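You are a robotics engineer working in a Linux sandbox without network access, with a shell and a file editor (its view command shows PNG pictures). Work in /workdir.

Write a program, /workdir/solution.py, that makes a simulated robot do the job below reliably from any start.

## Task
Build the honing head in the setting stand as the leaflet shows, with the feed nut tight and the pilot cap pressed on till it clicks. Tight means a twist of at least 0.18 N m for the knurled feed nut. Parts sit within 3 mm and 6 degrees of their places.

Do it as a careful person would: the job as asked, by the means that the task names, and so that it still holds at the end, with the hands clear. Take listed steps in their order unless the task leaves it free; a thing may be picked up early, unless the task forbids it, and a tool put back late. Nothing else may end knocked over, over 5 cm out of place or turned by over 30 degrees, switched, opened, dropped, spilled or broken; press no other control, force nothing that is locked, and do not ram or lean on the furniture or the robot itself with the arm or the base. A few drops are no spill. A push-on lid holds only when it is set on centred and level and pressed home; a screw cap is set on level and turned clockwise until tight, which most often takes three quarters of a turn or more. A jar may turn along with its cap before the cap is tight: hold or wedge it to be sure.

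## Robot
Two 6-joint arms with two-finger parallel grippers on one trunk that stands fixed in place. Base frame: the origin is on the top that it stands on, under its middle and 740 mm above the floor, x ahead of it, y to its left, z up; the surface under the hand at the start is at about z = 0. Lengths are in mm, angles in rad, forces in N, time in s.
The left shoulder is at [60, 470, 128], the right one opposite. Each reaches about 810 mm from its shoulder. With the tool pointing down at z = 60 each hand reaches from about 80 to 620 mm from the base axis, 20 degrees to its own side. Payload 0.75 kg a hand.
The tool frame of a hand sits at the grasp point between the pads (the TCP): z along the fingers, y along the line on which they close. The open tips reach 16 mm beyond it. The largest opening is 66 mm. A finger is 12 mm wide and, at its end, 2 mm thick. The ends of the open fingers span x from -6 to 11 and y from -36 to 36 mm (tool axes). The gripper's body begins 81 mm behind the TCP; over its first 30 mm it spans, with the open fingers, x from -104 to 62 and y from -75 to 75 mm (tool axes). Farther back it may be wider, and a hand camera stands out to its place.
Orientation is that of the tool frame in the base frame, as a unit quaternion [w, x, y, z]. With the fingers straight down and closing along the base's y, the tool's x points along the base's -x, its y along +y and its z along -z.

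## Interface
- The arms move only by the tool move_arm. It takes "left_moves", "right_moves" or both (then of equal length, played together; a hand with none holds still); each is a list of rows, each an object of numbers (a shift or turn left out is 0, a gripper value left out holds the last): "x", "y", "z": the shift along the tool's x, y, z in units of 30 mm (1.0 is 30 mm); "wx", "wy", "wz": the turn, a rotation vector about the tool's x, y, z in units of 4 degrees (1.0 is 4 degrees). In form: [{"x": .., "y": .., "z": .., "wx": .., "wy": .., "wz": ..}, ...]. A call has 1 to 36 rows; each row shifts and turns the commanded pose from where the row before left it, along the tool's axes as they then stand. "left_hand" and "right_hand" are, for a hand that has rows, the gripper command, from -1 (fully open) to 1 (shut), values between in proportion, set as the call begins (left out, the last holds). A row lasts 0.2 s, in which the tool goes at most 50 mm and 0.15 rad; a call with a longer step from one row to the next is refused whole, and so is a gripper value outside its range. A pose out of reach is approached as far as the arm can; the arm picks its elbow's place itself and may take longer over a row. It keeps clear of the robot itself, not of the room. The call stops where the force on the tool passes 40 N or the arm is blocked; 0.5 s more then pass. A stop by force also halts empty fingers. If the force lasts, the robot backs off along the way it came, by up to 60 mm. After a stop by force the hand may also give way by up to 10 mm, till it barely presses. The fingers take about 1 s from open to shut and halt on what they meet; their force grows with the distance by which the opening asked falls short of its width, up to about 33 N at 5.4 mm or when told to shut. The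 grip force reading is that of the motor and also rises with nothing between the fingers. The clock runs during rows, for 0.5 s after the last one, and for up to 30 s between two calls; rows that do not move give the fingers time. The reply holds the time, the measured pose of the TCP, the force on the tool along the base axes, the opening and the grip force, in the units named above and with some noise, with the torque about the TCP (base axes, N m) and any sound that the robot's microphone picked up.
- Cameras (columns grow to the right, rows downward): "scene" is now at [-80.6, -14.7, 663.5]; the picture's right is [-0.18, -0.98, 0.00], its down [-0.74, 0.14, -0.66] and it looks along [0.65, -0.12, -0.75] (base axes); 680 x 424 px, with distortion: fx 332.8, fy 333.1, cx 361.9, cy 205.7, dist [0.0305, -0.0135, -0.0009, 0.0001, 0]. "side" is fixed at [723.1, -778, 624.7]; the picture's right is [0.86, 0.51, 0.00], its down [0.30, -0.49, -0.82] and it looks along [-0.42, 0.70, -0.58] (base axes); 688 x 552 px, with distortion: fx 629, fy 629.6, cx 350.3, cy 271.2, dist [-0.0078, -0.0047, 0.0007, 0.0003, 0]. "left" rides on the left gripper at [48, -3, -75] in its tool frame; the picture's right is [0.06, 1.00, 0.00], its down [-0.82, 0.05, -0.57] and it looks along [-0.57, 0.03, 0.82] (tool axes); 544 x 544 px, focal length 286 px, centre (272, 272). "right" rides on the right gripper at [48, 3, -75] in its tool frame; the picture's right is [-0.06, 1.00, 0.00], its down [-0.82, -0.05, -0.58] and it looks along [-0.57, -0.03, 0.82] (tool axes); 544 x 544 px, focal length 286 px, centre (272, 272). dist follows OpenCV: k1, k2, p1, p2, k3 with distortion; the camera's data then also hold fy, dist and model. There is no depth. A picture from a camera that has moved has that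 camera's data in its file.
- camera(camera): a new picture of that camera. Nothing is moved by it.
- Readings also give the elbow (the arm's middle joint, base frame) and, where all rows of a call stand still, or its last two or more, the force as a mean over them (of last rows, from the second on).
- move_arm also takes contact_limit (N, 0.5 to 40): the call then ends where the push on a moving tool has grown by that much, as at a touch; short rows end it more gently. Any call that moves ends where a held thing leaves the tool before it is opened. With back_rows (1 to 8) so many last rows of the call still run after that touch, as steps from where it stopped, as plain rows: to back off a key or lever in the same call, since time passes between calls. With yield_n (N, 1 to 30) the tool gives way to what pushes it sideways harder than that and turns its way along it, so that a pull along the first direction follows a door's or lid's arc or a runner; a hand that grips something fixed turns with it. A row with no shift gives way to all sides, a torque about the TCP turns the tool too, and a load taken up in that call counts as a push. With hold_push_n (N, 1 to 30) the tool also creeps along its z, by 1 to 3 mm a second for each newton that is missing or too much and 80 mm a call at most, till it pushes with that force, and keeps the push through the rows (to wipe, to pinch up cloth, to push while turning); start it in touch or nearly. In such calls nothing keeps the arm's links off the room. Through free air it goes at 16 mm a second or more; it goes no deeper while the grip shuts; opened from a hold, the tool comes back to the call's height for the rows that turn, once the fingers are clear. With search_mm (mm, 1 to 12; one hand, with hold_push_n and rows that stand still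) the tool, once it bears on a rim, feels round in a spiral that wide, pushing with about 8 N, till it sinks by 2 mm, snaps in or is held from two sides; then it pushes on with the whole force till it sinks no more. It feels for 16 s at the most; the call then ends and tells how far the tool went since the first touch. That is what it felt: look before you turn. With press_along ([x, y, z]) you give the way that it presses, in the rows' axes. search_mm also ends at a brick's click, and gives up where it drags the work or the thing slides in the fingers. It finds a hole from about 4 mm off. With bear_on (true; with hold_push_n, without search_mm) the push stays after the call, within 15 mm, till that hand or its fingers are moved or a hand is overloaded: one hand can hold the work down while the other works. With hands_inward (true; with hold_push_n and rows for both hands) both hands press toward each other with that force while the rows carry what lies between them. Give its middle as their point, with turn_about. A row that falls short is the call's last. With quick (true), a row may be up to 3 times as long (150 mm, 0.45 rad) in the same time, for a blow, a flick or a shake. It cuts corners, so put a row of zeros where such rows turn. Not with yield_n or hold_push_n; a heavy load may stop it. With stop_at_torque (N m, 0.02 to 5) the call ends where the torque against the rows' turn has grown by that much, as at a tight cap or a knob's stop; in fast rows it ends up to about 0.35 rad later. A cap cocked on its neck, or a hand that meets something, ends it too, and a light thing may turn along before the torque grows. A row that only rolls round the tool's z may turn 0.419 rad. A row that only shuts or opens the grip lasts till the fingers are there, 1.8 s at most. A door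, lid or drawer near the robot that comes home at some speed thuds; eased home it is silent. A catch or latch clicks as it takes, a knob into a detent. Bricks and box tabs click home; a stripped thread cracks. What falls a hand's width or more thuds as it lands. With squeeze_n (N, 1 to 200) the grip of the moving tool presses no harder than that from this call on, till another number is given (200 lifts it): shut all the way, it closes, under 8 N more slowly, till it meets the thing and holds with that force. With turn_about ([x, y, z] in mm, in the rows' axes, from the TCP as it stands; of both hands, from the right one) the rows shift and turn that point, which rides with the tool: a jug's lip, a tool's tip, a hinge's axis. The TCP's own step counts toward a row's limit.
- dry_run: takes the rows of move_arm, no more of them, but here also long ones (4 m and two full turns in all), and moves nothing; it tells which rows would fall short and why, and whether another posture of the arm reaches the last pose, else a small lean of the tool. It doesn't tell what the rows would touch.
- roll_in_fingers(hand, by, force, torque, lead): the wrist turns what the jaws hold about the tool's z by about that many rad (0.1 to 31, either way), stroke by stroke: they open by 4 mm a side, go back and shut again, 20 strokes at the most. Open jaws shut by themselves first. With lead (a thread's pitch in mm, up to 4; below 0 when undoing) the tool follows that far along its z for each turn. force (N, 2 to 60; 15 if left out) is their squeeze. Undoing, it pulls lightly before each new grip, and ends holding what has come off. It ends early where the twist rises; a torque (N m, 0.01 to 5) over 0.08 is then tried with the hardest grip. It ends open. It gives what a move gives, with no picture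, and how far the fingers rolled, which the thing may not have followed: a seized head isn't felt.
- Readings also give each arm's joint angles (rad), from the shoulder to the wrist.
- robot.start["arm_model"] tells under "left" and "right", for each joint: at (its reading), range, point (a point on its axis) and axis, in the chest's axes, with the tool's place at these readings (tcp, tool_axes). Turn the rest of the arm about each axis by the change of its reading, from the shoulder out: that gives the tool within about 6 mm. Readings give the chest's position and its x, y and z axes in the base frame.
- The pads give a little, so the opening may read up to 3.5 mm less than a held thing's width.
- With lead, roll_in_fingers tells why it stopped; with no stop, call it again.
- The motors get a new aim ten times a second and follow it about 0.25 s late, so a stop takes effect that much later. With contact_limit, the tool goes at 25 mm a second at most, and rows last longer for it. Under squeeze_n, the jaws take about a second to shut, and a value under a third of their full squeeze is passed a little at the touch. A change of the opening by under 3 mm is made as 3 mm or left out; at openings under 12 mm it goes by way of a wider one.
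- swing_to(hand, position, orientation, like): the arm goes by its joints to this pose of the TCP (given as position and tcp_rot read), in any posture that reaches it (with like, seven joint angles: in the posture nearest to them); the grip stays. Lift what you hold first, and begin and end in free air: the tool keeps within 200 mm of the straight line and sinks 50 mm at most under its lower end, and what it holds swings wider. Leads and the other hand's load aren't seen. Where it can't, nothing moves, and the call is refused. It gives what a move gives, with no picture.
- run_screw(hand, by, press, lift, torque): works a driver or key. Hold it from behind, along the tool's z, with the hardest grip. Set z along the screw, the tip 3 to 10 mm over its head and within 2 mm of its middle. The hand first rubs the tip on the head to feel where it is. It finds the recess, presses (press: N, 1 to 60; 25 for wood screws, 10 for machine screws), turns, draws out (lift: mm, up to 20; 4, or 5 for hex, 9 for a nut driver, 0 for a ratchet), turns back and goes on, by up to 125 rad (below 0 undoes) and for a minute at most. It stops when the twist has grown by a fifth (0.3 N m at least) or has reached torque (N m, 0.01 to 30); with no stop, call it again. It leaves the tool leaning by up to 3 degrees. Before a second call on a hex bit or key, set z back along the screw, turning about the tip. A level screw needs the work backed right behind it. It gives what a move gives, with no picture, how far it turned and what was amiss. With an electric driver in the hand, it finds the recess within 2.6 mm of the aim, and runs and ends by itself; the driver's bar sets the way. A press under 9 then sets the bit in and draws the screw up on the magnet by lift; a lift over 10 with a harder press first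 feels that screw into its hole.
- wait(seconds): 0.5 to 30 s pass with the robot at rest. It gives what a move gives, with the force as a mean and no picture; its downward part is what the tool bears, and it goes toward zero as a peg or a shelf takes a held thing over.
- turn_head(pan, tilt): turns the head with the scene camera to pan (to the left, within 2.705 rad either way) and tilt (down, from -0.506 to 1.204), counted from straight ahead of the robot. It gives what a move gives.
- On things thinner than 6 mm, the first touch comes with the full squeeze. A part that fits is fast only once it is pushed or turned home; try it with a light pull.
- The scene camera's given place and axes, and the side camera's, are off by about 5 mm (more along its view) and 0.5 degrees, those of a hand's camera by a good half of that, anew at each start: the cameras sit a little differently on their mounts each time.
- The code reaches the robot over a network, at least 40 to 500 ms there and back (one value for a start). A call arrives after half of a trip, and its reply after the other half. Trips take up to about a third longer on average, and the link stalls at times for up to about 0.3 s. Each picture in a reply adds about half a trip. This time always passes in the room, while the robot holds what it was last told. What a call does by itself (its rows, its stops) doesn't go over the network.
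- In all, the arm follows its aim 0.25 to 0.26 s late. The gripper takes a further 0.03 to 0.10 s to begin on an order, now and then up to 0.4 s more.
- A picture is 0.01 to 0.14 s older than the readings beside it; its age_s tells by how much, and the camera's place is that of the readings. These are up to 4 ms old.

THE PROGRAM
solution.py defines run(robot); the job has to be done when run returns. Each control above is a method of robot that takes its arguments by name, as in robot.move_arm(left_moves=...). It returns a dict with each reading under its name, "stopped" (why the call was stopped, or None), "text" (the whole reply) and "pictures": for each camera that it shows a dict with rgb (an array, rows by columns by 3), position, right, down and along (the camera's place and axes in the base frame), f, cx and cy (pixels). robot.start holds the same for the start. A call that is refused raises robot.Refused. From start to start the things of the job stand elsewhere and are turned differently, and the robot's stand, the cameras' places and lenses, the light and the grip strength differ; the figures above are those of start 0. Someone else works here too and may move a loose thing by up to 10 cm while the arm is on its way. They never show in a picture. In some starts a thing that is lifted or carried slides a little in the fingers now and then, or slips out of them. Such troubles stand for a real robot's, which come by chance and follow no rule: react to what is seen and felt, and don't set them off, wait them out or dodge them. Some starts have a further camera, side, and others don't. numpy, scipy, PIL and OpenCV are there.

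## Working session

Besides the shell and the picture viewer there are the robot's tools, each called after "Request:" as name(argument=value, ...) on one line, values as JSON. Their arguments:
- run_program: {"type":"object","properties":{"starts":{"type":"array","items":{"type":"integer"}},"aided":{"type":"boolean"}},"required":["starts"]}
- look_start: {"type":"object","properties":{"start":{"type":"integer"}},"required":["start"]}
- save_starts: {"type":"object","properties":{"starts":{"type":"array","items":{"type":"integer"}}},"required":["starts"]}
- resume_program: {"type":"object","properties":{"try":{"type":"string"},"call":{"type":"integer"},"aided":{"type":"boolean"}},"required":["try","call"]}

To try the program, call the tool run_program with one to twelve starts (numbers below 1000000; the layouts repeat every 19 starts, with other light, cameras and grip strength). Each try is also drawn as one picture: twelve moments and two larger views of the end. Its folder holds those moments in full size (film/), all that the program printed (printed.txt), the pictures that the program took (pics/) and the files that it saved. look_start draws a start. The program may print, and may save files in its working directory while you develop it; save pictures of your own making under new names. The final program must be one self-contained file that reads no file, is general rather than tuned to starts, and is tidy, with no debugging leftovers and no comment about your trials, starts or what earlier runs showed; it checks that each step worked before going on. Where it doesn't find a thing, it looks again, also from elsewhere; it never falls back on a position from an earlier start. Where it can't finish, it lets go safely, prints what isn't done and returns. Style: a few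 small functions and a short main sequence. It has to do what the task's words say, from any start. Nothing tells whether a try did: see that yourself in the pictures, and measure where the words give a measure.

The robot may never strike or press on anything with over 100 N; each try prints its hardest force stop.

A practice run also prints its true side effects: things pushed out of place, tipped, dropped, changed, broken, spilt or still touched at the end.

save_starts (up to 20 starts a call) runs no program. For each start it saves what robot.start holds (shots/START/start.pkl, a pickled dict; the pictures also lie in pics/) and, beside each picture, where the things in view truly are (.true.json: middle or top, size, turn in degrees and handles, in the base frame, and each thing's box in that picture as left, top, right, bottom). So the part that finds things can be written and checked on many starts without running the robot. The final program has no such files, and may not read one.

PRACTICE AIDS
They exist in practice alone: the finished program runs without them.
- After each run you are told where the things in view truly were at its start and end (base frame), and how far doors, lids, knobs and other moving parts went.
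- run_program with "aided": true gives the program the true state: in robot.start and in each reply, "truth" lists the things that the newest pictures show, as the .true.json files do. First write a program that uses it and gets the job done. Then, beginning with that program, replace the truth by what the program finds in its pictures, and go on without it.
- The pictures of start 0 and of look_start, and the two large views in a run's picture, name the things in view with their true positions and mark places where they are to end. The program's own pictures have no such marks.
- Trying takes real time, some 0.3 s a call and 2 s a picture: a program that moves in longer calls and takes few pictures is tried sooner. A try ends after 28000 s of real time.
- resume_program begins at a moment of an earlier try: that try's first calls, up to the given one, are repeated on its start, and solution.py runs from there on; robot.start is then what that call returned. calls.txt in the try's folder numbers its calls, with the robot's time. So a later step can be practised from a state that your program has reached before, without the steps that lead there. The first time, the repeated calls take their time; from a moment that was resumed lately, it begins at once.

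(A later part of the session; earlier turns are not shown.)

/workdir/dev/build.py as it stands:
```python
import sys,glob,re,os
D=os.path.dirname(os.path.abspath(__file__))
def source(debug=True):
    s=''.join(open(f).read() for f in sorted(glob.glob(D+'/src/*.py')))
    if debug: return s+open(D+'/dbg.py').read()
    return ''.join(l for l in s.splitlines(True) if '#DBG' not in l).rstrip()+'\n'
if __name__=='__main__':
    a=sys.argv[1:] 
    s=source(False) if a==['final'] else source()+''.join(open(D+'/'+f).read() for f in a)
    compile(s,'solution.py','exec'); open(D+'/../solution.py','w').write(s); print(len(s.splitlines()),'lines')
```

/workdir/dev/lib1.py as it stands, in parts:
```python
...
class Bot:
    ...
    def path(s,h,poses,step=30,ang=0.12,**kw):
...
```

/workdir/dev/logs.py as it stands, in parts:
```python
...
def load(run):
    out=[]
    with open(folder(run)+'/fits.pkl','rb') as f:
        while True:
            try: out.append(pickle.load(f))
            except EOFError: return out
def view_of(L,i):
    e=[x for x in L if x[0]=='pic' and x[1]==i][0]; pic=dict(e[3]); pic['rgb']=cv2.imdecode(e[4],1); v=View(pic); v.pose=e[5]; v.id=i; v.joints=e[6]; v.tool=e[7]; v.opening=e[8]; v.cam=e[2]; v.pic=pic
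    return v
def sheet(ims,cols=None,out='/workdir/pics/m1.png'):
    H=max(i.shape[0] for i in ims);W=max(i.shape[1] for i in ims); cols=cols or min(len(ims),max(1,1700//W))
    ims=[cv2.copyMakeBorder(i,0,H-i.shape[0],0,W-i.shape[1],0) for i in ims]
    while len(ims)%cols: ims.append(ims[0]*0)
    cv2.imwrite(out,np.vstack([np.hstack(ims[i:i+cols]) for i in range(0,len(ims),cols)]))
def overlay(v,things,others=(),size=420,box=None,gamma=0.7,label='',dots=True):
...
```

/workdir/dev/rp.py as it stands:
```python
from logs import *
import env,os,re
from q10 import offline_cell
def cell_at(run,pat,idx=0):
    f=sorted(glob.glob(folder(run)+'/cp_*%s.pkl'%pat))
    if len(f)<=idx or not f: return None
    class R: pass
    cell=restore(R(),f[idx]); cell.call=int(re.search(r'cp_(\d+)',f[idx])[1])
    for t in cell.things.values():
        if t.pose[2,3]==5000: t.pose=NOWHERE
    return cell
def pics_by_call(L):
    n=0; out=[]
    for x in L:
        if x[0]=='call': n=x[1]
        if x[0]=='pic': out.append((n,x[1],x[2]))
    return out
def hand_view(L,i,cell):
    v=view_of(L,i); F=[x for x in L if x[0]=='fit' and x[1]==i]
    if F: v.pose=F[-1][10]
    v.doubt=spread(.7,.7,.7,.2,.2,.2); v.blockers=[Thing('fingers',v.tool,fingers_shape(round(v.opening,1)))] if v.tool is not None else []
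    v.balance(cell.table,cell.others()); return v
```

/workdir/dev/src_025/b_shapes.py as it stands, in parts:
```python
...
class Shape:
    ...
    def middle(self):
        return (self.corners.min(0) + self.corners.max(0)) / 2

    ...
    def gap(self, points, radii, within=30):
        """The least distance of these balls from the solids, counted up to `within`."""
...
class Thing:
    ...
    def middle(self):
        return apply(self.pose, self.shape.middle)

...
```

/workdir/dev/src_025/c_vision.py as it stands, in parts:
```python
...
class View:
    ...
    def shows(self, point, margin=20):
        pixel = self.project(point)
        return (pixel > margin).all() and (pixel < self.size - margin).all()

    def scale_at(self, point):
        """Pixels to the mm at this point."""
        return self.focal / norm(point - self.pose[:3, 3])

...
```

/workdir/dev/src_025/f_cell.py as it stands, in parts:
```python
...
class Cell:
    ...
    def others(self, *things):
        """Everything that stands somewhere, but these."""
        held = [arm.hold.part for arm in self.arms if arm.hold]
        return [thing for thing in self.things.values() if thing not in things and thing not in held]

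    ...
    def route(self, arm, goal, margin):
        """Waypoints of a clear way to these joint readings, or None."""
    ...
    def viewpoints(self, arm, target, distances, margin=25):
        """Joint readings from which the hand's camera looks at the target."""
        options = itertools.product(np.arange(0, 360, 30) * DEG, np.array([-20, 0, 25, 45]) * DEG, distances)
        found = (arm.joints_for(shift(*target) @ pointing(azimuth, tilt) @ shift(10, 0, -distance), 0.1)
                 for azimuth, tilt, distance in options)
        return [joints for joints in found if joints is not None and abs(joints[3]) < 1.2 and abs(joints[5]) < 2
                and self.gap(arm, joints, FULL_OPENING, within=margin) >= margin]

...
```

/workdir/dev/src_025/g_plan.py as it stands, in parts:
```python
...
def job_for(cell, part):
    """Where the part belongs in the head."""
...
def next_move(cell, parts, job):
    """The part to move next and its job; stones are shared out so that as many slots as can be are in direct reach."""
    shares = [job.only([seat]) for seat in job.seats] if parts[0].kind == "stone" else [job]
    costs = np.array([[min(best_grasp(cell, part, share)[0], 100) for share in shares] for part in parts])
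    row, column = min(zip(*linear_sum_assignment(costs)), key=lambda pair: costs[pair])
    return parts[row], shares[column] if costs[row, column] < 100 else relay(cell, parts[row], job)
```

View /workdir/pics/m1.png

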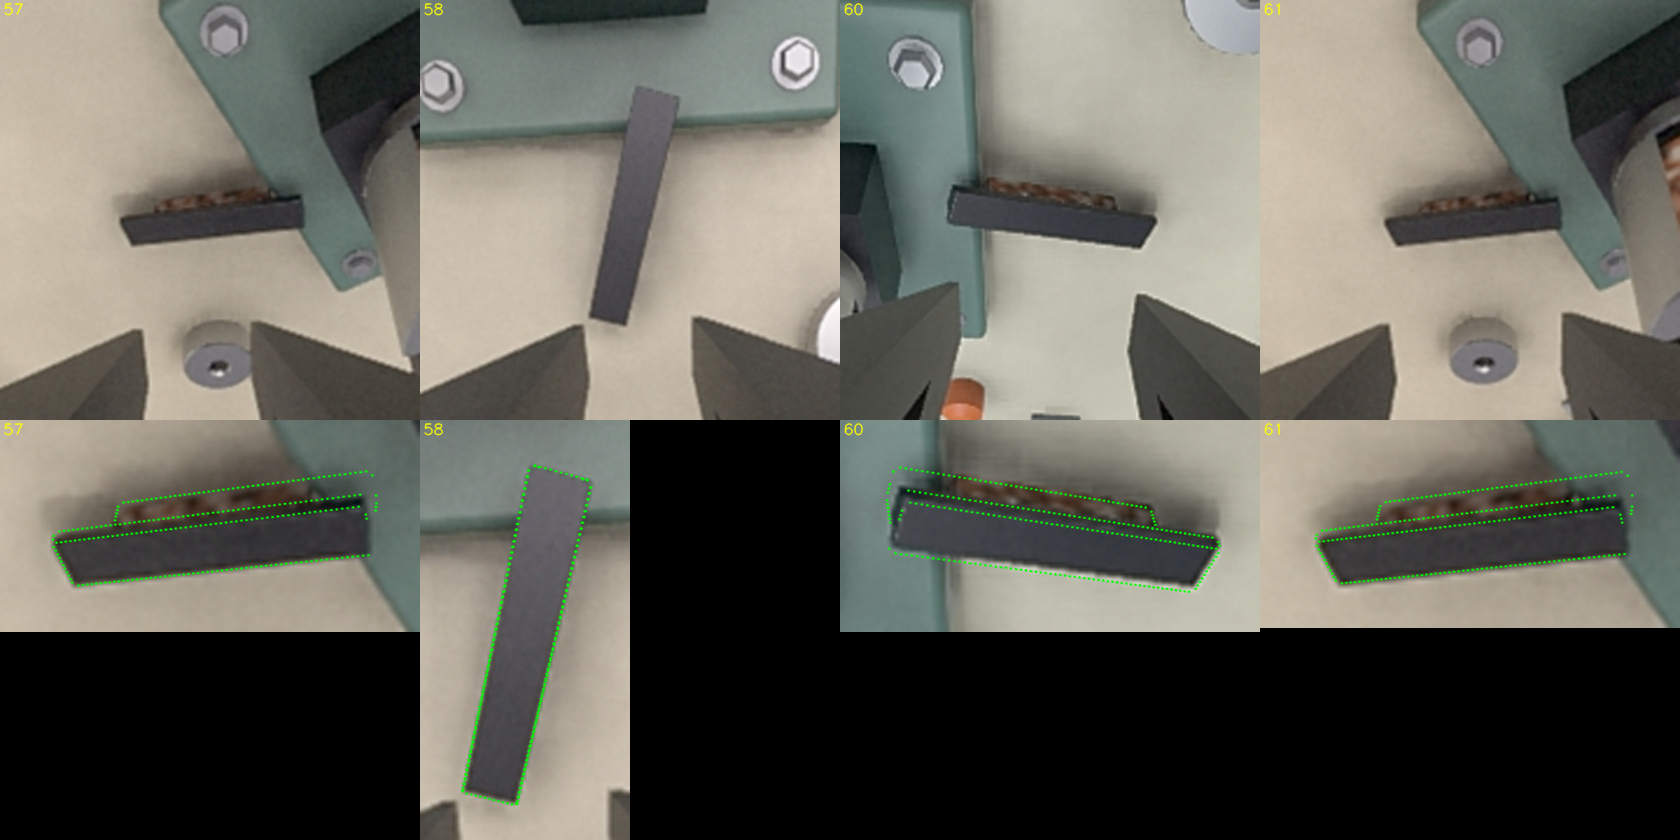

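```bash
cd /workdir/runs; for d in 025_start*; do echo "--- $d"; grep "SLIPPED\|BLOCKED\|TROUBLE\|== again\|^tight\|snap\|^grasp\|>>" $d/log.txt | sed 's/ cpu.*//; s/^grasp \([a-z]*\) \([a-z]\)[a-z]* \([0-9.]*\).* to \([a-z]*\)/[\1 \2 \4]/; s/   SLIPPED/S/; s/== //; s/| call \([0-9]*\).*/@\1/' | cut -c1-90 | tr '\n' ' '; echo; done
```

```text
--- 025_start114
[body l stand] [stone l body] [stone l body] [stone r body] [stone l rack] again @194 [stone r body] [cone r body] [cup r body] [spring r body] [washer r body] [nut r body]    >> 484 move_arm stopped in row 6 (right hand): the torque grew by the amount asked; the    >> 495 move_arm stopped in row 7 (right hand): the torque grew by the amount asked; the tight True 128.17 [cap r body]    >> 533 move_arm heard: snap 
--- 025_start115
[body r stand] [stone l body] [stone l body] S [stone r body] S S BLOCKED @161 S BLOCKED @177 again @200 TROUBLE no grasp fits it @228 TROUBLE no grasp fits it @238 TROUBLE no grasp fits it @248 TROUBLE no grasp fits it @258 TROUBLE no grasp fits it @268 TROUBLE no grasp fits it @278 TROUBLE no grasp fits it @286 TROUBLE no grasp fits it @294 TROUBLE no grasp fits it @302 
--- 025_start116
[body l stand] [stone r body] TROUBLE the fingers did not close on it @73 [stone r body] TROUBLE the fingers did not close on it @92 [stone l body] TROUBLE it is not where it was seen @106 [stone l body] [stone l body] [stone l body] [stone l body] [cone r body] [cup r body] [spring r body] [washer r body] [nut r body]    >> 502 move_arm stopped in row 6 (right hand): the torque grew by the amount asked; the    >> 509 move_arm stopped in row 8 (right hand): the torque grew by the amount asked; the tight True 128.12 [cap r body]    >> 561 move_arm heard: snap 
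--- 025_start117
[body r stand] [stone l body] BLOCKED @85 BLOCKED @99 BLOCKED @108 BLOCKED @122 [stone l body] [stone r body] [stone r body] [cone r body] [cup r body] [spring r body] S [washer r body] [nut r body]    >> 492 move_arm stopped in row 7 (right hand): the torque grew by the amount asked; the    >> 499 move_arm stopped in row 4 (right hand): the torque grew by the amount asked; the tight True 128.17 [cap r body]    >> 544 move_arm heard: snap 
--- 025_start118
[body l stand] [stone l body] [stone l body] S [stone l body] [stone l body] [cone r body]    >> 205 move_arm right hand out of reach, approached as far as the arm can: row 2 (row 2 TROUBLE the right arm did not get where it was sent @206 [cone r body]    >> 220 move_arm right hand out of reach, approached as far as the arm can: row 1 (row 1 TROUBLE the right arm did not get where it was sent @221 [cone r body]    >> 236 move_arm right hand out of reach, approached as far as the arm can: row 1 (row 1 TROUBLE the right arm did not get where it was sent @237 [cone r body]    >> 252 move_arm right hand out of reach, approached as far as the arm can: row 2 (row 2 TROUBLE the right arm did not get where it was sent @253 [cone r body] S [cup r body] [spring r body] S again @370 [washer r body] [nut r body]    >> 513 move_arm stopped in row 7 (right hand): the torque grew by the amount asked; the    >> 524 move_arm stopped in row 8 (right hand): the torque grew by the amount asked; the tight True 128.00 [cap r body] S    >> 571 move_arm heard: snap 
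--- 025_start119
[body r stand] [stone l body] [stone l body] [stone l body] [stone l body] [cone r body] [cup r body] [spring r body] [washer r body] S [nut r body]    >> 465 move_arm stopped in row 5 (right hand): the torque grew by the amount asked; the    >> 472 move_arm stopped in row 7 (right hand): the torque grew by the amount asked; the tight True 128.21 [cap r body]    >> 528 move_arm heard: snap 
--- 025_start122
[body l stand] [stone l body] [stone l body] [stone l body] [stone l body] BLOCKED @180 BLOCKED @192 [cone r body] [cup r body] [spring r body] S [washer r body] [nut r body]    >> 459 move_arm stopped in row 7 (right hand): the torque grew by the amount asked; the    >> 470 move_arm stopped in row 4 (right hand): the torque grew by the amount asked; the tight True 128.13 [cap r body]    >> 514 move_arm heard: snap 
--- 025_start124
[body l stand] [stone l body] S [stone l body] [stone r body] [stone r body] [cone r body] [cup r body] [spring r body] S again @316 [washer r body] [nut r body]    >> 459 move_arm stopped in row 5 (right hand): the torque grew by the amount asked; the    >> 466 move_arm stopped in row 8 (right hand): the torque grew by the amount asked; the tight True 128.18 [cap r body]    >> 516 move_arm heard: snap 
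--- 025_start126
[body l stand] [stone l body] [stone l body] [stone l body] [stone r body] [cone r body] [cup r body] [spring r body] S again @304 [washer r body] S [nut r body] S    >> 454 move_arm stopped in row 5 (right hand): the torque grew by the amount asked; the    >> 464 move_arm stopped in row 4 (right hand): the torque grew by the amount asked; the tight True 128.19 [cap r body]    >> 507 move_arm heard: snap 
--- 025_start128
[body l stand] [stone l body] [stone l body] BLOCKED @125 [stone l body] [stone l body] S [cone r body] [cup r body] [spring r body] S S [washer r body] S [nut r body]    >> 459 move_arm stopped in row 6 (right hand): the torque grew by the amount asked; the    >> 466 move_arm stopped in row 4 (right hand): the torque grew by the amount asked; the tight True 128.06 [cap r body]    >> 521 move_arm heard: snap 
--- 025_start129
[body r stand] [stone l body] [stone l body] [stone l body] [stone l body] again @199 [cone r body] [cup r body] [spring r body] S [washer r body] [nut r body]    >> 456 move_arm stopped in row 6 (right hand): the torque grew by the amount asked; the tight False 128.14    >> 477 move_arm stopped in row 6 (right hand): the held thing left the tool; the comman    >> 487 move_arm stopped in row 4 (right hand): the torque grew by the amount asked; the tight True 127.77 [cap r body]    >> 539 move_arm heard: snap 
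--- 025_start131
[body r stand] [stone l body] [stone l body] S [stone r body] [stone l rack] BLOCKED @196 again @211 TROUBLE no grasp fits it @225 [stone r body] [cone l body] [cup r body] [spring r body] S [washer r body] [nut r body]    >> 523 move_arm stopped in row 5 (right hand): the torque grew by the amount asked; the    >> 532 move_arm stopped in row 4 (right hand): the torque grew by the amount asked; the tight True 128.24 [cap r body]    >> 575 move_arm heard: snap 
```

```bash
cd /workdir/runs; sed -n '/== setting in the body/,/@106\|call 106/p' 025_start116/log.txt | grep -v "fit #.* \(stand\|rack\|holder\|strip\)\|sight" | cut -c1-210 | sed 's/ cpu.*//' | grep -v "fit #.*" | head -90
```

```text
== setting in the body | call 57 t 88.30
   travel left 33 [ 0.15 -0.45  1.7   0.    1.75  0.15]
   travel left 20 [ 1.35  0.27  1.6   0.33  0.98 -0.86]
   travel left 8 [ 1.52  0.68  0.81 -0.02  1.65 -1.06]
   stance stone free 0.00 0.45 [0.44 0.35 0.38 0.26] [ 78.84 -68.1   30.97] [ 0. -0.  1.] -146
   stance stone free 0.00 0.45 [0.42 0.38 0.39 0.2 ] [ 82.41 -68.96  31.  ] [ 0. -0.  1.] -120
   stance stone free 0.00 0.31 [0.41 0.18 0.25 0.2 ] [ 82.19 -69.03  30.99] [0. 0. 1.] -103
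   stance stone free 0.04 0.36 [0.5  0.08 0.3  0.34] [ 71.78 -87.48   5.73] [0.38 0.92 0.  ] 156
   stance stone free 0.04 0.20 [0.38 0.11 0.19 0.15] [ 69.39 -89.28   5.65] [-0.49 -0.87 -0.  ] -29
   stance stone free 0.04 0.16 [0.54 0.08 0.22 0.09] [ 70.79 -89.22   4.91] [0.4  0.92 0.  ] -24
measured stone 0.45 [ 78.84 -68.1   30.97] [ 0. -0.  1.] None
   TRUTH stone [([190.0, 265.0, 37.0], -180.0, 0), ([190.0, 215.0, 37.0], -180.0, 0), ([190.0, 165.0, 37.0], -180.0, 0), ([190.0, 115.0, 37.0], -180.0, 0)]
   stance cone free 0.00 0.75 [0.79 0.69 0.68 0.48] [ 79.91 -71.75  25.  ] [-0.  0.  1.] -0
measured cone 0.75 [ 79.91 -71.75  25.  ] [-0.  0.  1.] None
   TRUTH cone [([78.0, -70.0, 25.0], -31.0, 0)]
grasp stone right 4.94 [-0.41 -0.28 -0.87] 11.80 to body
   grip 25.80 25.80 0.10
   travel left 25 [ 0.15 -0.45  1.7   0.    1.75  0.15]
   travel right 36 [ 1.3   0.52  1.33  0.37  1.72 -2.46]
   confirm 0.37 0.36
   TRUTH stone [([190.0, 265.0, 37.0], -180.0, 0), ([190.0, 215.0, 37.0], -180.0, 0), ([190.0, 165.0, 37.0], -180.0, 0), ([190.0, 115.0, 37.0], -180.0, 0)]
   glide [0.32 0.47 0.96] [1.7, 8.9, -0.3]
   glide [ 1.06  0.54 -0.05] [2.3, 8.3, -0.2]
   glide [0.86 0.65 0.97] [1.8, 7.3, -0.6]
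   glide [-0.13 -0.41 -0.42] [2.4, 7.6, -1.2]
   grip 0 15.60 28.40
== TROUBLE the fingers did not close on it | call 73 t 140.30
== trouble | call 73 t 140.30
   grip 60.90 61.20 0.00
   grip 25.60 25.50 0.00
   travel right 35 [ 0.15 -0.45  1.7   0.    1.75  0.15]
   travel right 17 [1.33 0.38 1.37 0.28 1.66 0.79]
   travel right 12 [ 1.74 -0.18  2.16 -0.34  0.88  0.9 ]
   stance stone free 0.00 0.46 [0.47 0.42 0.4  0.39] [ 80.66 -72.48  30.99] [ 0. -0.  1.] 74
   stance stone free 0.00 0.44 [0.48 0.38 0.37 0.39] [ 79.31 -72.3   30.99] [-0.  0.  1.] 58
   stance stone free 0.00 0.35 [0.5  0.22 0.27 0.39] [ 79.88 -71.89  30.98] [-0.  0.  1.] 47
   stance stone free 0.04 0.18 [0.07 0.36 0.15 0.39] [ 89.69 -51.15   5.65] [-0.44 -0.9   0.  ] -33
   stance stone free 0.04 0.16 [0.06 0.34 0.16 0.27] [ 89.24 -51.14   5.64] [ 0.43  0.9  -0.  ] -32
   stance stone free 0.04 0.02 [0.07 0.36 0.14 0.02] [ 89.79 -52.3    4.89] [0.45 0.89 0.  ] -27
measured stone 0.46 [ 80.66 -72.48  30.99] [ 0. -0.  1.] None
   TRUTH stone [([190.0, 265.0, 37.0], -180.0, 0), ([190.0, 215.0, 37.0], -180.0, 0), ([190.0, 165.0, 37.0], -180.0, 0), ([190.0, 115.0, 37.0], -180.0, 0)]
grasp stone right 3.68 [ 0.14  0.48 -0.87] 11.80 to body
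   grip 25.80 25.50 0.10
   travel right 4 [ 1.61 -0.14  2.26 -0.29  0.57  0.56]
   confirm 0.37 0.37
   TRUTH stone [([190.0, 265.0, 37.0], -180.0, 0), ([190.0, 215.0, 37.0], -180.0, 0), ([190.0, 165.0, 37.0], -180.0, 0), ([190.0, 115.0, 37.0], -180.0, 0)]
   glide [-0.13 -0.59  0.02] [-0.2, 1.0, 3.1]
   glide [ 0.47 -0.16 -0.48] [0.7, -2.5, 2.0]
   glide [-0.02 -2.13 -2.33] [0.4, -4.8, 0.4]
   glide [-0.97  0.82 -1.14] [-0.2, -2.6, 0.9]
   glide [-0.11 -0.09 -1.39] [-0.4, -4.2, 0.6]
   grip 0 0.00 19.70
== TROUBLE the fingers did not close on it | call 92 t 173.20
== trouble | call 92 t 173.20
   grip 71.20 66.10 0.10
   grip 10.00 9.90 0.10
   travel right 17 [ 0.15 -0.45  1.7   0.    1.75  0.15]
   travel right 17 [1.41 0.47 1.23 0.16 1.8  0.37]
   travel right 18 [ 1.91 -0.05  1.89 -0.42  1.28  1.52]
   stance stone free 0.00 0.48 [0.48 0.42 0.41 0.4 ] [ 79.35 -72.25  30.99] [0. 0. 1.] 30
   stance stone free 0.00 0.47 [0.52 0.44 0.43 0.39] [ 78.9  -70.95  31.  ] [-0.  0.  1.] 16
   stance stone free 0.00 0.38 [0.4  0.3  0.3  0.39] [ 80.12 -71.79  30.99] [ 0. -0.  1.] 44
   stance stone free 0.04 0.19 [0.06 0.33 0.17 0.38] [100.12 -58.63   5.64] [-0.86 -0.52 -0.  ] 118
   stance stone free 0.04 0.11 [0.07 0.25 0.15 0.19] [ 97.51 -59.93   5.64] [0.86 0.51 0.  ] 120
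   stance stone free 0.04 0.01 [0.06 0.25 0.13 0.03] [ 99.19 -61.03   4.89] [0.87 0.49 0.  ] 119
measured stone 0.48 [ 79.35 -72.25  30.99] [0. 0. 1.] None
   TRUTH stone [([190.0, 265.0, 37.0], -180.0, 0), ([190.0, 215.0, 37.0], -180.0, 0), ([190.0, 165.0, 37.0], -180.0, 0), ([190.0, 115.0, 37.0], -180.0, 0)]
grasp stone left 2.62 [-0.53 -0.31 -0.79] 11.80 to body
   grip 25.80 25.80 0.00
   travel right 17 [ 0.15 -0.45  1.7   0.    1.75  0.15]
   travel left 31 [ 1.27  0.54  1.36  0.69  1.18 -1.57]
   confirm 0.06 0.02
   TRUTH stone [([190.0, 265.0, 37.0], -180.0, 0), ([190.0, 215.0, 37.0], -180.0, 0), ([190.0, 165.0, 37.0], -180.0, 0), ([190.0, 115.0, 37.0], -180.0, 0)]
== TROUBLE it is not where it was seen | call 106 t 207.70
```

```bash
cd /workdir/runs; grep -n "spotted\|TRUTH" 025_start116/log.txt | head -30 | cut -c1-200; sed -n '/== setting in the body/,/grasp stone/p' 025_start116/log.txt | head -20 | cut -c1-200
```

```text
13:spotted cap 1.41 [   5.67 -236.51    9.  ]
14:   TRUTH cap [([4.0, -237.0, 9.0], 8.0, 0)]
15:spotted spring 1.42 [ 228.11 -166.47    9.  ]
16:   TRUTH spring [([225.0, -166.0, 9.0], 53.0, 0)]
17:spotted cone 1.37 [ 79.69 -68.48  25.  ]
18:   TRUTH cone [([78.0, -70.0, 25.0], -31.0, 0)]
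19:spotted washer 1.24 [ 316.53 -360.86    3.  ]
20:   TRUTH washer [([300.0, -350.0, 21.0], -90.0, 0)]
21:spotted cup 1.67 [ 188.81 -344.89    8.  ]
22:   TRUTH cup [([188.0, -344.0, 8.0], -163.0, 0)]
23:spotted body 1.22 [123.81 303.85  78.  ]
24:   TRUTH body [([126.0, 300.0, 78.0], -11.0, 0)]
25:spotted nut 1.55 [ 362.42 -282.23    7.  ]
26:   TRUTH nut [([357.0, -281.0, 7.0], -20.0, 0)]
76:   TRUTH body [([126.0, 300.0, 78.0], -11.0, 0)]
85:   TRUTH body [([126.0, 300.0, 78.0], -11.0, 0)]
93:   TRUTH body [([126.0, 303.0, 128.0], -11.0, 1)]
105:   TRUTH body [([220.0, -50.0, 125.0], 0.0, 0)]
125:   TRUTH body [([220.0, -50.0, 94.0], 0.0, 0)]
154:   TRUTH stone [([190.0, 265.0, 37.0], -180.0, 0), ([190.0, 215.0, 37.0], -180.0, 0), ([190.0, 165.0, 37.0], -180.0, 0), ([190.0, 115.0, 37.0], -180.0, 0)]
159:   TRUTH cone [([78.0, -70.0, 25.0], -31.0, 0)]
166:   TRUTH stone [([190.0, 265.0, 37.0], -180.0, 0), ([190.0, 215.0, 37.0], -180.0, 0), ([190.0, 165.0, 37.0], -180.0, 0), ([190.0, 115.0, 37.0], -180.0, 0)]
211:   TRUTH stone [([190.0, 265.0, 37.0], -180.0, 0), ([190.0, 215.0, 37.0], -180.0, 0), ([190.0, 165.0, 37.0], -180.0, 0), ([190.0, 115.0, 37.0], -180.0, 0)]
219:   TRUTH stone [([190.0, 265.0, 37.0], -180.0, 0), ([190.0, 215.0, 37.0], -180.0, 0), ([190.0, 165.0, 37.0], -180.0, 0), ([190.0, 115.0, 37.0], -180.0, 0)]
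265:   TRUTH stone [([190.0, 265.0, 37.0], -180.0, 0), ([190.0, 215.0, 37.0], -180.0, 0), ([190.0, 165.0, 37.0], -180.0, 0), ([190.0, 115.0, 37.0], -180.0, 0)]
272:   TRUTH stone [([190.0, 265.0, 37.0], -180.0, 0), ([190.0, 215.0, 37.0], -180.0, 0), ([190.0, 165.0, 37.0], -180.0, 0), ([190.0, 115.0, 37.0], -180.0, 0)]
353:   TRUTH stone [([190.0, 265.0, 37.0], -180.0, 0), ([190.0, 215.0, 37.0], -180.0, 0), ([190.0, 165.0, 37.0], -180.0, 0), ([190.0, 115.0, 37.0], -180.0, 0)]
364:   TRUTH stone [([190.0, 265.0, 37.0], -180.0, 0), ([190.0, 215.0, 37.0], -180.0, 0), ([190.0, 165.0, 37.0], -180.0, 0), ([190.0, 115.0, 37.0], -180.0, 0)]
374:   TRUTH stone [([190.0, 265.0, 37.0], -180.0, 0), ([190.0, 215.0, 37.0], -180.0, 0), ([188.0, 164.0, 89.0], -180.0, 0), ([190.0, 115.0, 37.0], -180.0, 0)]
390:   TRUTH stone [([190.0, 265.0, 37.0], -180.0, 0), ([190.0, 215.0, 37.0], -180.0, 0), ([202.0, -49.0, 138.0], 180.0, 1), ([190.0, 115.0, 37.0], -180.0, 0)]
== setting in the body | call 57 t 88.30 cpu 14.17 MB 190
   travel left 33 [ 0.15 -0.45  1.7   0.    1.75  0.15]
   fit #20 stand 0.69 396 [-3.38  2.59  4.84] [0.06 0.05 0.1 ]
   travel left 20 [ 1.35  0.27  1.6   0.33  0.98 -0.86]
   travel left 8 [ 1.52  0.68  0.81 -0.02  1.65 -1.06]
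   fit #21 stone 0.42 135 [-0.13  2.45  0.14] [-0.01 -0.03  0.07]
   fit #22 stone 0.38 57 [0.69 0.67 0.07] [ 0.04 -0.04  0.27]
   fit #21 stone 0.23 147 [ 0.43 -0.14  0.08] [-0.05 -0.03  5.16]
   fit #22 stone 0.27 82 [2.21 0.88 0.12] [ 0.06 -0.08  1.28]
   fit #21 stone 0.44 89 [-1.64 -2.92 -0.52] [-0.08  0.04  4.84]
   fit #22 stone 0.35 71 [0.55 2.24 0.03] [ 0.09 -0.04 -0.68]
   fit #21 stone 0.41 51 [ 0.38  2.8  -0.04] [ 0.04 -0.02 -0.08]
   fit #22 stone 0.18 94 [ 1.09 -2.36  0.15] [-0.04 -0.01  2.29]
   stance stone free 0.00 0.45 [0.44 0.35 0.38 0.26] [ 78.84 -68.1   30.97] [ 0. -0.  1.] -146
   stance stone free 0.00 0.45 [0.42 0.38 0.39 0.2 ] [ 82.41 -68.96  31.  ] [ 0. -0.  1.] -120
   stance stone free 0.00 0.31 [0.41 0.18 0.25 0.2 ] [ 82.19 -69.03  30.99] [0. 0. 1.] -103
   fit #21 stone 0.50 153 [-0.13 -9.75  0.23] [-7.71  0.09  1.47]
   fit #22 stone 0.08 136 [-0.01  2.16 -0.55] [ 0.23 -0.01  0.02]
   fit #21 stone 0.34 45 [ 1.55 -0.38  0.72] [-0.27 -0.99 -2.16]
   fit #22 stone 0.12 191 [-0.11  0.03 -0.01] [-0.17 -0.76 -0.37]
```

```bash
cd /workdir/dev; cat env.py; cat > t2.py <<'E'
from rp import *
import time
cell=cell_at('25_116','body',0)
stand=cell.things['stand']
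parts=[t for t in cell.others() if t.kind=='stone']
t0=time.time()
part,job=next_move(cell,parts,job_for(cell,parts[0])); print(part.middle, time.time()-t0)
thing=part
distances = 95 + 0.75 * thing.shape.middle[2] + np.array([0, 40, 90])
options = [(arm, joints) for arm in cell.arms for joints in cell.viewpoints(arm, thing.middle, distances)]
print(len(options), [a.goal for a in cell.arms], [cell.gap(a,a.goal,a.opening) for a in cell.arms])
for arm,j in options[::6]:
    t0=time.time(); r=cell.route(arm,j,28); print(arm.side,j,r and len(r), time.time()-t0)
for k,t in cell.things.items(): print(k,t.middle)
E
OMP_NUM_THREADS=1 python3 t2.py
```

```text
import build
exec(compile(build.source(),'sol','exec'))
[191.44 164.62  36.99] 3.493307590484619
87 [array([ 1.28,  0.77,  0.67, -0.02,  1.71, -0.25]), array([ 0.15, -0.45,  1.7 ,  0.  ,  1.75,  0.15])] [np.float64(21.520215682706215), 30]
left [0.93 0.11 1.73 0.26 1.52 0.93] None 1.4296481609344482
left [ 1.62 -0.11  2.06 -0.48  1.24  1.82] None 1.2892048358917236
left [ 1.2  -0.05  1.88 -0.02  1.31  1.76] None 1.5264453887939453
left [ 1.48 -0.12  2.02 -0.39  1.23 -1.51] None 1.2877006530761719
left [ 1.45  0.04  1.83 -0.35  1.42 -1.06] None 1.345327377319336
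left [ 0.75  0.02  1.91  0.4   1.37 -1.95] None 1.4132170677185059
left [ 1.15 -0.08  1.91 -0.02  1.31 -0.91] None 1.2325568199157715
left [ 1.27  0.25  1.54 -0.13  1.68 -0.26] None 1.1252541542053223
left [ 0.9  -0.44  2.37  0.33  0.9  -0.81] None 1.1740529537200928
left [1.15 0.27 1.51 0.01 1.71 0.14] None 1.3483972549438477
left [ 1.28 -0.6   2.35 -0.13  0.97  0.32] None 1.14735746383667
left [ 1.19 -0.08  1.92 -0.02  1.31  0.71] None 1.4718680381774902
left [ 1.93 -0.33  2.53 -0.97  1.03  2.  ] None 1.1469371318817139
right [ 1.46  0.51  1.08 -0.16  1.18  0.45] 22 0.03685116767883301
right [ 1.15  0.71  0.72  0.38  1.47 -0.94] 20 0.033509254455566406
robot [  8.   0. 250.]
leaflet [534.31 -54.19 132.5 ]
stand [222.27 -50.26  21.8 ]
rack [191.26 189.62  12.99]
stone -75 [191.66 114.62  36.99]
stone -25 [191.44 164.62  36.99]
stone 25 [191.22 214.62  36.99]
stone 75 [191.   264.62  36.99]
strip [ 305.49 -288.46   11.99]
holder [311.67 139.95  16.15]
cap [   5.67 -236.51    9.  ]
spring [ 228.11 -166.47    9.  ]
cone [ 79.69 -68.48  25.  ]
washer [ 316.53 -360.86    3.  ]
cup [ 188.81 -344.89    8.  ]
body [222.3  -50.15  93.82]
nut [ 362.42 -282.23    7.  ]
```

```bash
cd /workdir/runs; sed -n '/== setting in the body/,/== setting in the stone/p' 025_start117/log.txt | grep -v "sight\|stance\|travel" | sed -n '/^grasp/,$p' | sed 's/TRUTH stone .*(\(\[2[0-9][0-9].0, -[0-9.]*, [0-9.]*\], [-0-9.]*, [0-9]*\)).*/TRUTH \1/' | cut -c1-130 | sed 's/ cpu.*//' | head -120
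```

```text
grasp stone left 1.48 [ 0.71 -0.01 -0.7 ] 11.80 to body
   grip 25.80 26.00 0.10
   fit #22 holder 0.59 212 [-0.72 -0.51 -0.66] [-0.14  0.16 -0.03]
   fit #22 rack 0.61 306 [ 0.3   0.48 -0.8 ] [-0.01 -0.52  0.2 ]
   fit #22 stone 0.80 228 [-0.32 -0.25  0.15] [ 0.05 -0.06 -0.17]
   confirm 0.80 0.68
   TRUTH stone [([240.0, 165.0, 37.0], 180.0, 0), ([240.0, 115.0, 37.0], 180.0, 0), ([240.0, 65.0, 37.0], 180.0, 0), ([240.0, 15.0
   glide [-0.64  0.57  0.36] [-0.8, -2.2, 2.8]
   glide [-0.13 -0.91 -0.56] [1.1, -0.6, 2.2]
   glide [ 0.67  0.53 -0.37] [-1.0, -1.3, 1.9]
   grip 0 10.80 33.10
   fit #23 stone 0.65 317 [-0.56  0.07  0.76] [-0.15  0.27 -0.05]
   fit #23 stone 0.69 332 [-3.4   0.   -0.16] [-0.27  5.46 -0.13]
== stone picked | call 77 t 136.60
   TRUTH stone [([240.0, 165.0, 37.0], 180.0, 0), ([241.0, 118.0, 83.0], -180.0, 5), ([240.0, 65.0, 37.0], 180.0, 0), ([240.0, 15.
   fit #24 stone 0.61 305 [-0.11  0.09 -0.74] [-0.22  0.24 -0.  ]
   fit #24 stone 0.61 327 [-5.52 -0.1  -4.08] [-0.57  9.61 -0.52]
   fit #24 body 0.74 242 [-2.82  1.92 -0.32] [ 0.09 -0.03 -0.24]
   glide [-1.13 -1.24  1.51] [6.1, -12.2, 0.8]
   fit #25 stone 0.66 300 [-0.04  0.18 -0.31] [-0.04  0.05  0.14]
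   fit #25 stone 0.68 309 [-2.43  0.09 -0.23] [-0.22  4.46  0.  ]
   fit #25 body 0.73 251 [-2.14  0.73  0.37] [ 0.01 -0.04  0.18]
   glide [-0.26 -0.03  0.74] [0.9, -1.3, 2.5]
   TRUTH [270.0, -133.0, 134.0], 90.0, 4
   glide [ 0.43 -1.9   1.76] [1.7, -2.8, 5.3]
   lower 56.50 58.26 [ 0.43 -1.9 ] [1.7, -2.8, 5.3]
   glide [ 0.39 -1.99  5.75] [1.8, -1.9, 6.7]
   lower 52.50 58.25 [ 0.39 -1.99] [1.8, -1.9, 6.7]
   glide [ 0.59 -3.26  9.71] [3.5, -5.1, 11.8]
   lower 48.50 58.21 [ 0.59 -3.26] [3.5, -5.1, 11.8]
== BLOCKED | call 85 t 148.20
   TRUTH [270.0, -135.0, 131.0], 90.0, 3
   fit #27 stone 0.66 296 [-0.47  0.1   0.91] [-0.14  0.11  0.05]
   fit #27 stone 0.67 301 [-0.69  0.11  1.87] [-0.18  1.49  0.11]
   fit #27 body 0.75 277 [-2.07  0.56  0.34] [ 0.   -0.06  0.19]
   glide [0.64 0.03 0.55] [2.7, -6.1, 2.9]
   fit #28 stone 0.68 299 [-0.08  0.17  0.01] [-0.03  0.11  0.11]
   fit #28 stone 0.70 309 [-2.24  0.09  0.24] [-0.18  3.76 -0.03]
   fit #28 body 0.73 257 [-1.26  0.91  0.96] [-0.04 -0.15 -0.1 ]
   glide [-1.22 -0.76 -2.44] [-0.1, -2.2, 1.6]
   glide [-1.01 -1.04 -2.73] [-2.4, 4.3, 1.8]
   glide [-0.9  -0.81 -2.74] [-0.4, 1.5, 4.2]
   glide [-0.79 -0.78 -2.73] [-1.0, 0.3, 3.6]
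   glide [-0.69 -0.68 -2.74] [2.4, -4.6, 4.7]
   glide [-0.69 -0.68 -2.74] [2.7, -4.8, 4.4]
   TRUTH [270.0, -133.0, 131.0], 90.0, 4
   glide [-0.24 -0.7   1.2 ] [2.6, -7.3, 7.4]
   lower 56.50 57.70 [-0.24 -0.7 ] [2.6, -7.3, 7.4]
   glide [ 0.29 -1.16  5.13] [1.8, -5.3, 8.2]
   lower 52.50 57.63 [ 0.29 -1.16] [1.8, -5.3, 8.2]
   glide [ 0.93 -2.25  9.08] [1.5, -4.5, 11.4]
   lower 48.50 57.58 [ 0.93 -2.25] [1.5, -4.5, 11.4]
== BLOCKED | call 99 t 159.80
   TRUTH [271.0, -134.0, 131.0], 91.0, 3
   fit #30 stone 0.60 297 [-0.21  0.76  0.51] [ 0.55 -0.01  0.27]
   fit #30 stone 0.65 305 [-2.51  0.68  1.6 ] [0.45 3.48 0.33]
   fit #30 body 0.76 280 [-1.93  0.69  0.2 ] [ 0.01 -0.04  0.03]
   glide [ 1.37  1.14 -1.9 ] [5.6, -9.5, 0.6]
   fit #31 stone 0.64 296 [-0.29  0.81  0.37] [0.66 0.04 0.26]
   fit #31 stone 0.65 322 [-5.77  0.64 -4.59] [0.36 8.29 0.33]
   fit #31 body 0.75 262 [-1.4   0.86  0.52] [-0.02 -0.11 -0.06]
   glide [-0.29 -0.19  0.33] [1.2, -2.6, 2.5]
   TRUTH [272.0, -133.0, 133.0], 91.0, 5
   glide [-0.05 -0.4   1.83] [1.1, -1.9, 3.0]
   lower 56.50 58.33 [-0.05 -0.4 ] [1.1, -1.9, 3.0]
   glide [ 0.03 -1.15  5.85] [-0.6, 0.7, 5.2]
   lower 52.50 58.35 [ 0.03 -1.15] [-0.6, 0.7, 5.2]
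   glide [ 0.41 -3.7   9.81] [0.4, -2.7, 11.2]
   lower 48.50 58.31 [ 0.41 -3.7 ] [0.4, -2.7, 11.2]
== BLOCKED | call 108 t 167.10
   TRUTH [272.0, -135.0, 131.0], 90.0, 3
   fit #33 stone 0.66 300 [ 0.28  0.84 -0.07] [ 0.64 -0.07  0.15]
   fit #33 stone 0.67 309 [-1.48  0.79  0.17] [0.55 3.3  0.27]
   fit #33 body 0.76 259 [-1.88  0.42  0.39] [-0.02 -0.08  0.05]
   glide [2.62 0.18 0.2 ] [5.5, -10.0, 0.9]
   fit #34 stone 0.67 300 [ 0.23  0.82 -0.25] [0.62 0.01 0.25]
   fit #34 stone 0.69 309 [-1.92  0.75 -0.  ] [0.51 3.81 0.39]
   fit #34 body 0.73 249 [-1.61  0.61  0.59] [-0.04 -0.06  0.06]
   glide [-0.53 -1.09 -0.99] [0.7, -1.4, 2.0]
   glide [-0.65 -0.65 -2.71] [1.1, -0.5, 2.6]
   glide [-0.27 -1.22 -2.89] [2.4, -2.8, 4.4]
   glide [-0.21 -1.4  -2.88] [0.4, -1.0, 2.8]
   glide [-0.1  -1.26 -2.88] [1.7, -4.9, 4.2]
   glide [-0.36  0.22 -3.02] [0.4, -1.3, 3.0]
   TRUTH [270.0, -133.0, 131.0], 90.0, 4
   glide [-0.2   0.38  0.92] [3.6, -6.1, 6.8]
   lower 56.50 57.42 [-0.2   0.38] [3.6, -6.1, 6.8]
   glide [ 0.19 -0.22  4.94] [1.3, -2.8, 7.4]
   lower 52.50 57.44 [ 0.19 -0.22] [1.3, -2.8, 7.4]
   glide [ 0.77 -2.9   8.79] [1.4, -4.7, 10.0]
   lower 48.50 57.29 [ 0.77 -2.9 ] [1.4, -4.7, 10.0]
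== BLOCKED | call 122 t 178.30
   TRUTH [270.0, -134.0, 131.0], 90.0, 2
   fit #36 stone 0.66 298 [-0.48  0.89  0.47] [0.65 0.33 0.16]
   fit #36 stone 0.66 305 [-0.92  0.91  1.6 ] [0.67 2.17 0.37]
   fit #36 body 0.76 270 [-2.06  0.64  0.37] [ 0.01 -0.09  0.11]
   glide [0.61 0.03 2.02] [4.7, -11.1, 0.4]
   fit #37 stone 0.65 297 [0.41 1.   0.24] [ 0.79 -0.31  0.33]
   fit #37 stone 0.67 308 [-1.91  0.93  0.41] [0.7  3.61 0.5 ]
   fit #37 body 0.75 253 [-1.99  0.64  0.49] [-0.02 -0.06 -0.12]
   glide [2.35 1.37 0.63] [4.7, -10.0, 0.5]
   glide [0.44 0.42 1.29] [1.6, -4.9, -0.8]
   glide [0.39 0.59 1.38] [3.1, -6.1, 0.3]
   glide [0.39 0.58 1.48] [2.2, -4.4, -0.5]
   glide [0.63 0.42 1.69] [1.6, -5.3, -0.2]
   glide [ 1.03 -0.27  1.84] [3.3, -8.5, 2.4]
   TRUTH [272.0, -132.0, 135.0], 90.0, 4
   glide [ 0.23  0.08 -5.92] [1.1, -0.8, 3.4]
   lower 56.50 50.58 [0.23 0.08] [1.1, -0.8, 3.4]
   glide [ 0.26 -0.31 -2.6 ] [0.3, -2.0, 2.9]
   lower 52.50 49.90 [ 0.26 -0.31] [0.3, -2.0, 2.9]
   lower 43.50 41.53 [ 0.36 -0.44] [0.4, -1.4, 2.4]
   lower 34.50 35.17 [ 0.63 -0.76] [0.0, -1.6, 5.1]
   lower 25.50 26.09 [ 0.71 -1.11] [1.2, -3.0, 3.3]
   lower 16.50 17.30 [ 0.37 -1.48] [0.6, -1.3, 4.1]
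   lower 12.20 11.75 [ 0.56 -1.26] [1.3, -3.2, 3.2]
   grip 16.80 16.80 0.00
   fit #38 stand 0.68 188 [-1.66  0.64  0.73] [-0.09  0.08 -0.05]
   fit #38 stone 0.51 170 [0.42 0.38 0.7 ] [-0.44 -0.83 -0.85]
   fit #38 stone 0.52 193 [ 0.79  0.45 -1.33] [-0.41  0.55 -0.96]
```

```bash
cd /workdir/dev; cat > t3.py <<'E'
from rp import *
import sys
ims=[]
for run,ids in (('25_117',(23,24,25,28,40,41)),('25_115',(37,38,39,23,24,25))):
    L=load(run)
    for i in ids:
        v=view_of(L,i)
        ims.append(overlay(v,[],size=520,box=[215,70,345,330],label='%s %d'%(run,i),gamma=0.7))
sheet(ims,6)
E
OMP_NUM_THREADS=1 python3 t3.py; grep -n "picked" -B3 ../runs/025_start117/log.txt | grep "stone" | cut -c1-120;  grep -n "picked" -B3 ../runs/025_start115/log.txt | grep "stone" | cut -c1-120
```

```text
200-   fit #23 stone 0.65 317 [-0.56  0.07  0.76] [-0.15  0.27 -0.05]
201-   fit #23 stone 0.69 332 [-3.4   0.   -0.16] [-0.27  5.46 -0.13]
202:== stone picked | call 77 t 136.60 cpu 25.30 MB 194
371-   fit #42 stone 0.89 174 [ 0.23 -0.32  0.61] [-0.32 -0.05 -0.12]
372-   fit #42 stone 0.90 174 [ 0.21 -0.38  0.64] [-0.35 -0.06 -0.61]
373:== stone picked | call 159 t 230.20 cpu 38.35 MB 197
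466-   fit #49 stone 0.73 253 [-0.56 -0.08  0.17] [ 0.29  0.37 -0.26]
467-   fit #49 stone 0.73 254 [-0.67 -0.07  0.23] [ 0.33  0.64 -0.41]
468:== stone picked | call 197 t 290.60 cpu 47.46 MB 197
593-   fit #56 stone 0.72 251 [ 0.05 -0.59  0.16] [-0.21  0.08 -0.3 ]
594-   fit #56 stone 0.73 250 [ 0.16 -0.6   0.36] [-0.21  0.29 -0.48]
595:== stone picked | call 232 t 358.80 cpu 58.41 MB 197
190-   fit #23 stone 0.69 249 [0.52 0.42 0.23] [ 0.37 -0.31 -0.02]
191-   fit #23 stone 0.73 295 [0.79 0.45 0.38] [ 0.37  0.12 -0.34]
192:== stone picked | call 78 t 127.80 cpu 23.92 MB 194
279-   fit #30 stone 0.88 176 [0.79 0.17 0.26] [ 0.2  -0.58 -0.15]
280-   fit #30 stone 0.89 178 [0.74 0.14 0.42] [ 0.24 -1.11 -0.66]
281:== stone picked | call 108 t 177.10 cpu 33.33 MB 194
381-   fit #37 stone 0.61 295 [ 0.06 -0.27  0.29] [-0.32  0.17  0.04]
382-   fit #37 stone 0.67 270 [-5.02 -0.25 -6.35] [-0.24 10.82 -0.63]
384:== stone picked | call 146 t 236.80 cpu 42.77 MB 195
```

View /workdir/pics/m1.png

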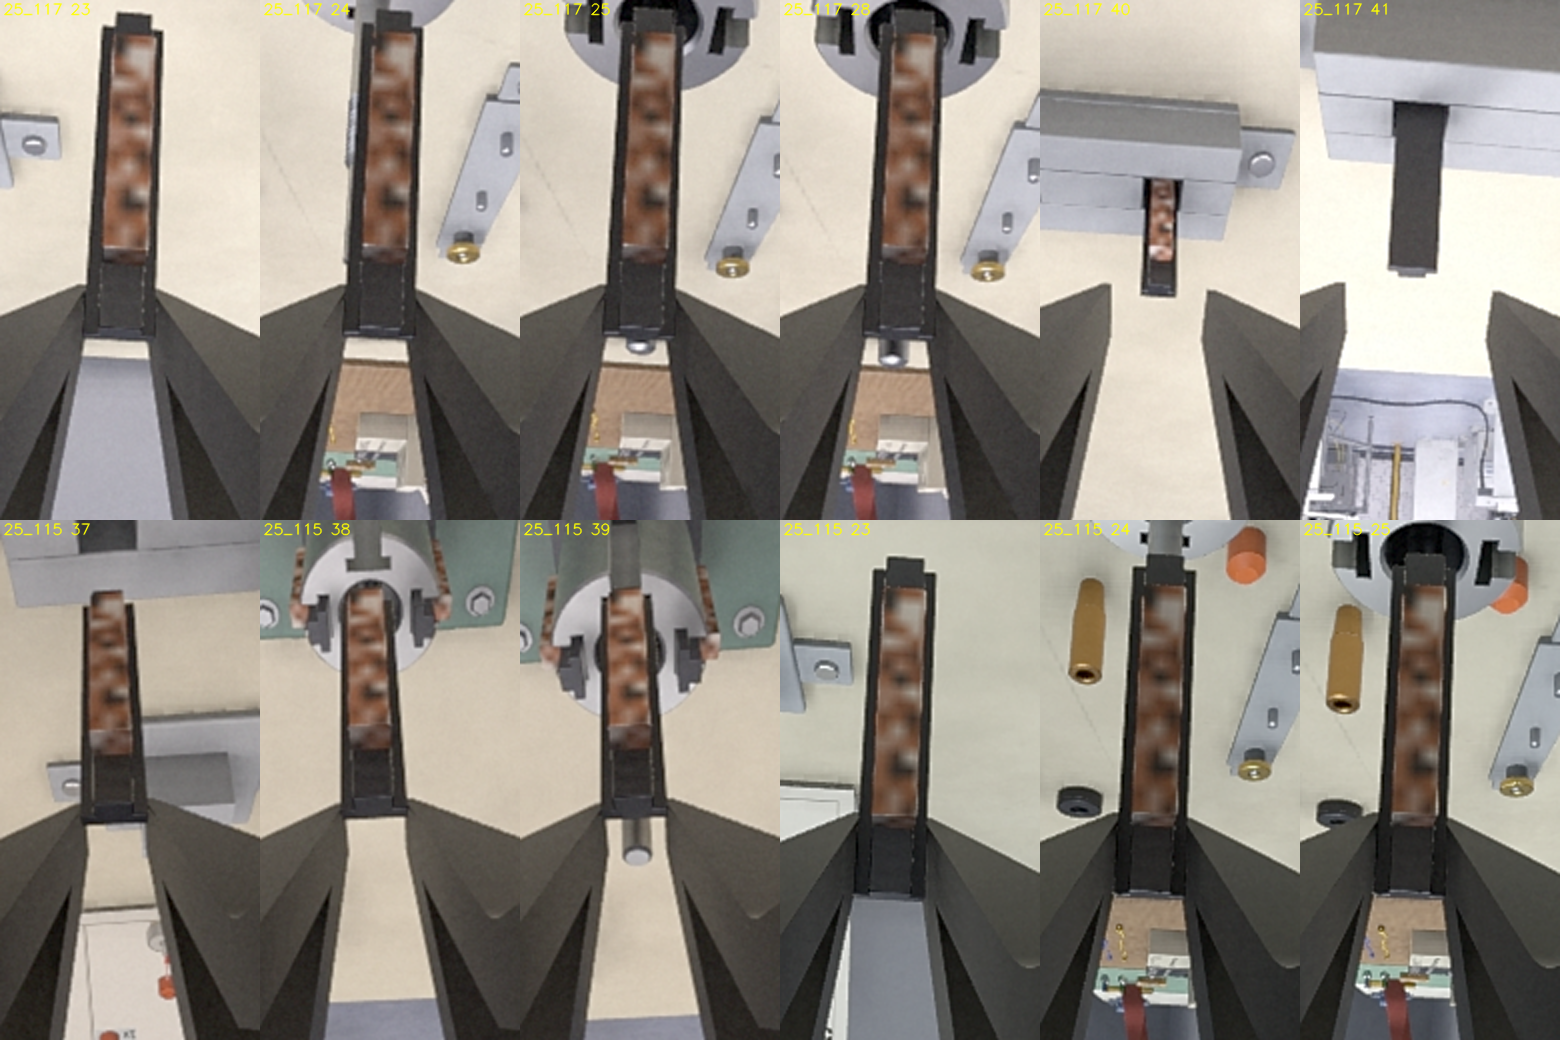

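```bash
cd /workdir/dev; python3 - <<'E'
import json
t=json.load(open('/workdir/start0/pics/000_scene.true.json')) if __import__('os').path.exists('/workdir/start0/pics/000_scene.true.json') else None
import glob
f=sorted(glob.glob('/workdir/shots/*/pics/*scene.true.json'))[0] if t is None else None
t=t or json.load(open(f))
for x in (t if isinstance(t,list) else t.get('things',t)):
    if 'stone' in x['name']: print(x)
E
cat > t3.py <<'E'
from rp import *
import sys
ims=[]
L=load('25_115')
cell=cell_at('25_115','trouble',0)
st=[t for t in cell.things.values() if t.kind=='stone' and not t.base][0]
n=0
for _,i,cam in pics_by_call(L):
    if i>=57 and cam!='scene' and n<12:
        v=hand_view(L,i,cell)
        if v.shows(st.middle) and v.scale_at(st.middle)>1.4:
            ims.append(overlay(v,[st],size=520,label=str(i),dots=False)); n+=1
sheet(ims[:9],3)
E
OMP_NUM_THREADS=1 python3 t3.py
```

```text
{'name': 'honing stone', 'centre': [340.0, 215.0, 37.0], 'size': [12.0, 12.0, 62.0], 'yaw': 180.0, 'tilt': 0, 'foot_top_z': [6.0, 68.0], 'box': [212, 260, 224, 276]}
{'name': 'honing stone', 'centre': [340.0, 165.0, 37.0], 'size': [12.0, 12.0, 62.0], 'yaw': 180.0, 'tilt': 0, 'foot_top_z': [6.0, 68.0], 'box': [237, 257, 248, 273]}
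{'name': 'honing stone', 'centre': [340.0, 115.0, 37.0], 'size': [12.0, 12.0, 62.0], 'yaw': 180.0, 'tilt': 0, 'foot_top_z': [6.0, 68.0], 'box': [261, 252, 271, 268]}
{'name': 'honing stone', 'centre': [340.0, 65.0, 37.0], 'size': [12.0, 12.0, 62.0], 'yaw': 180.0, 'tilt': 0, 'foot_top_z': [6.0, 68.0], 'box': [285, 249, 294, 265]}
```

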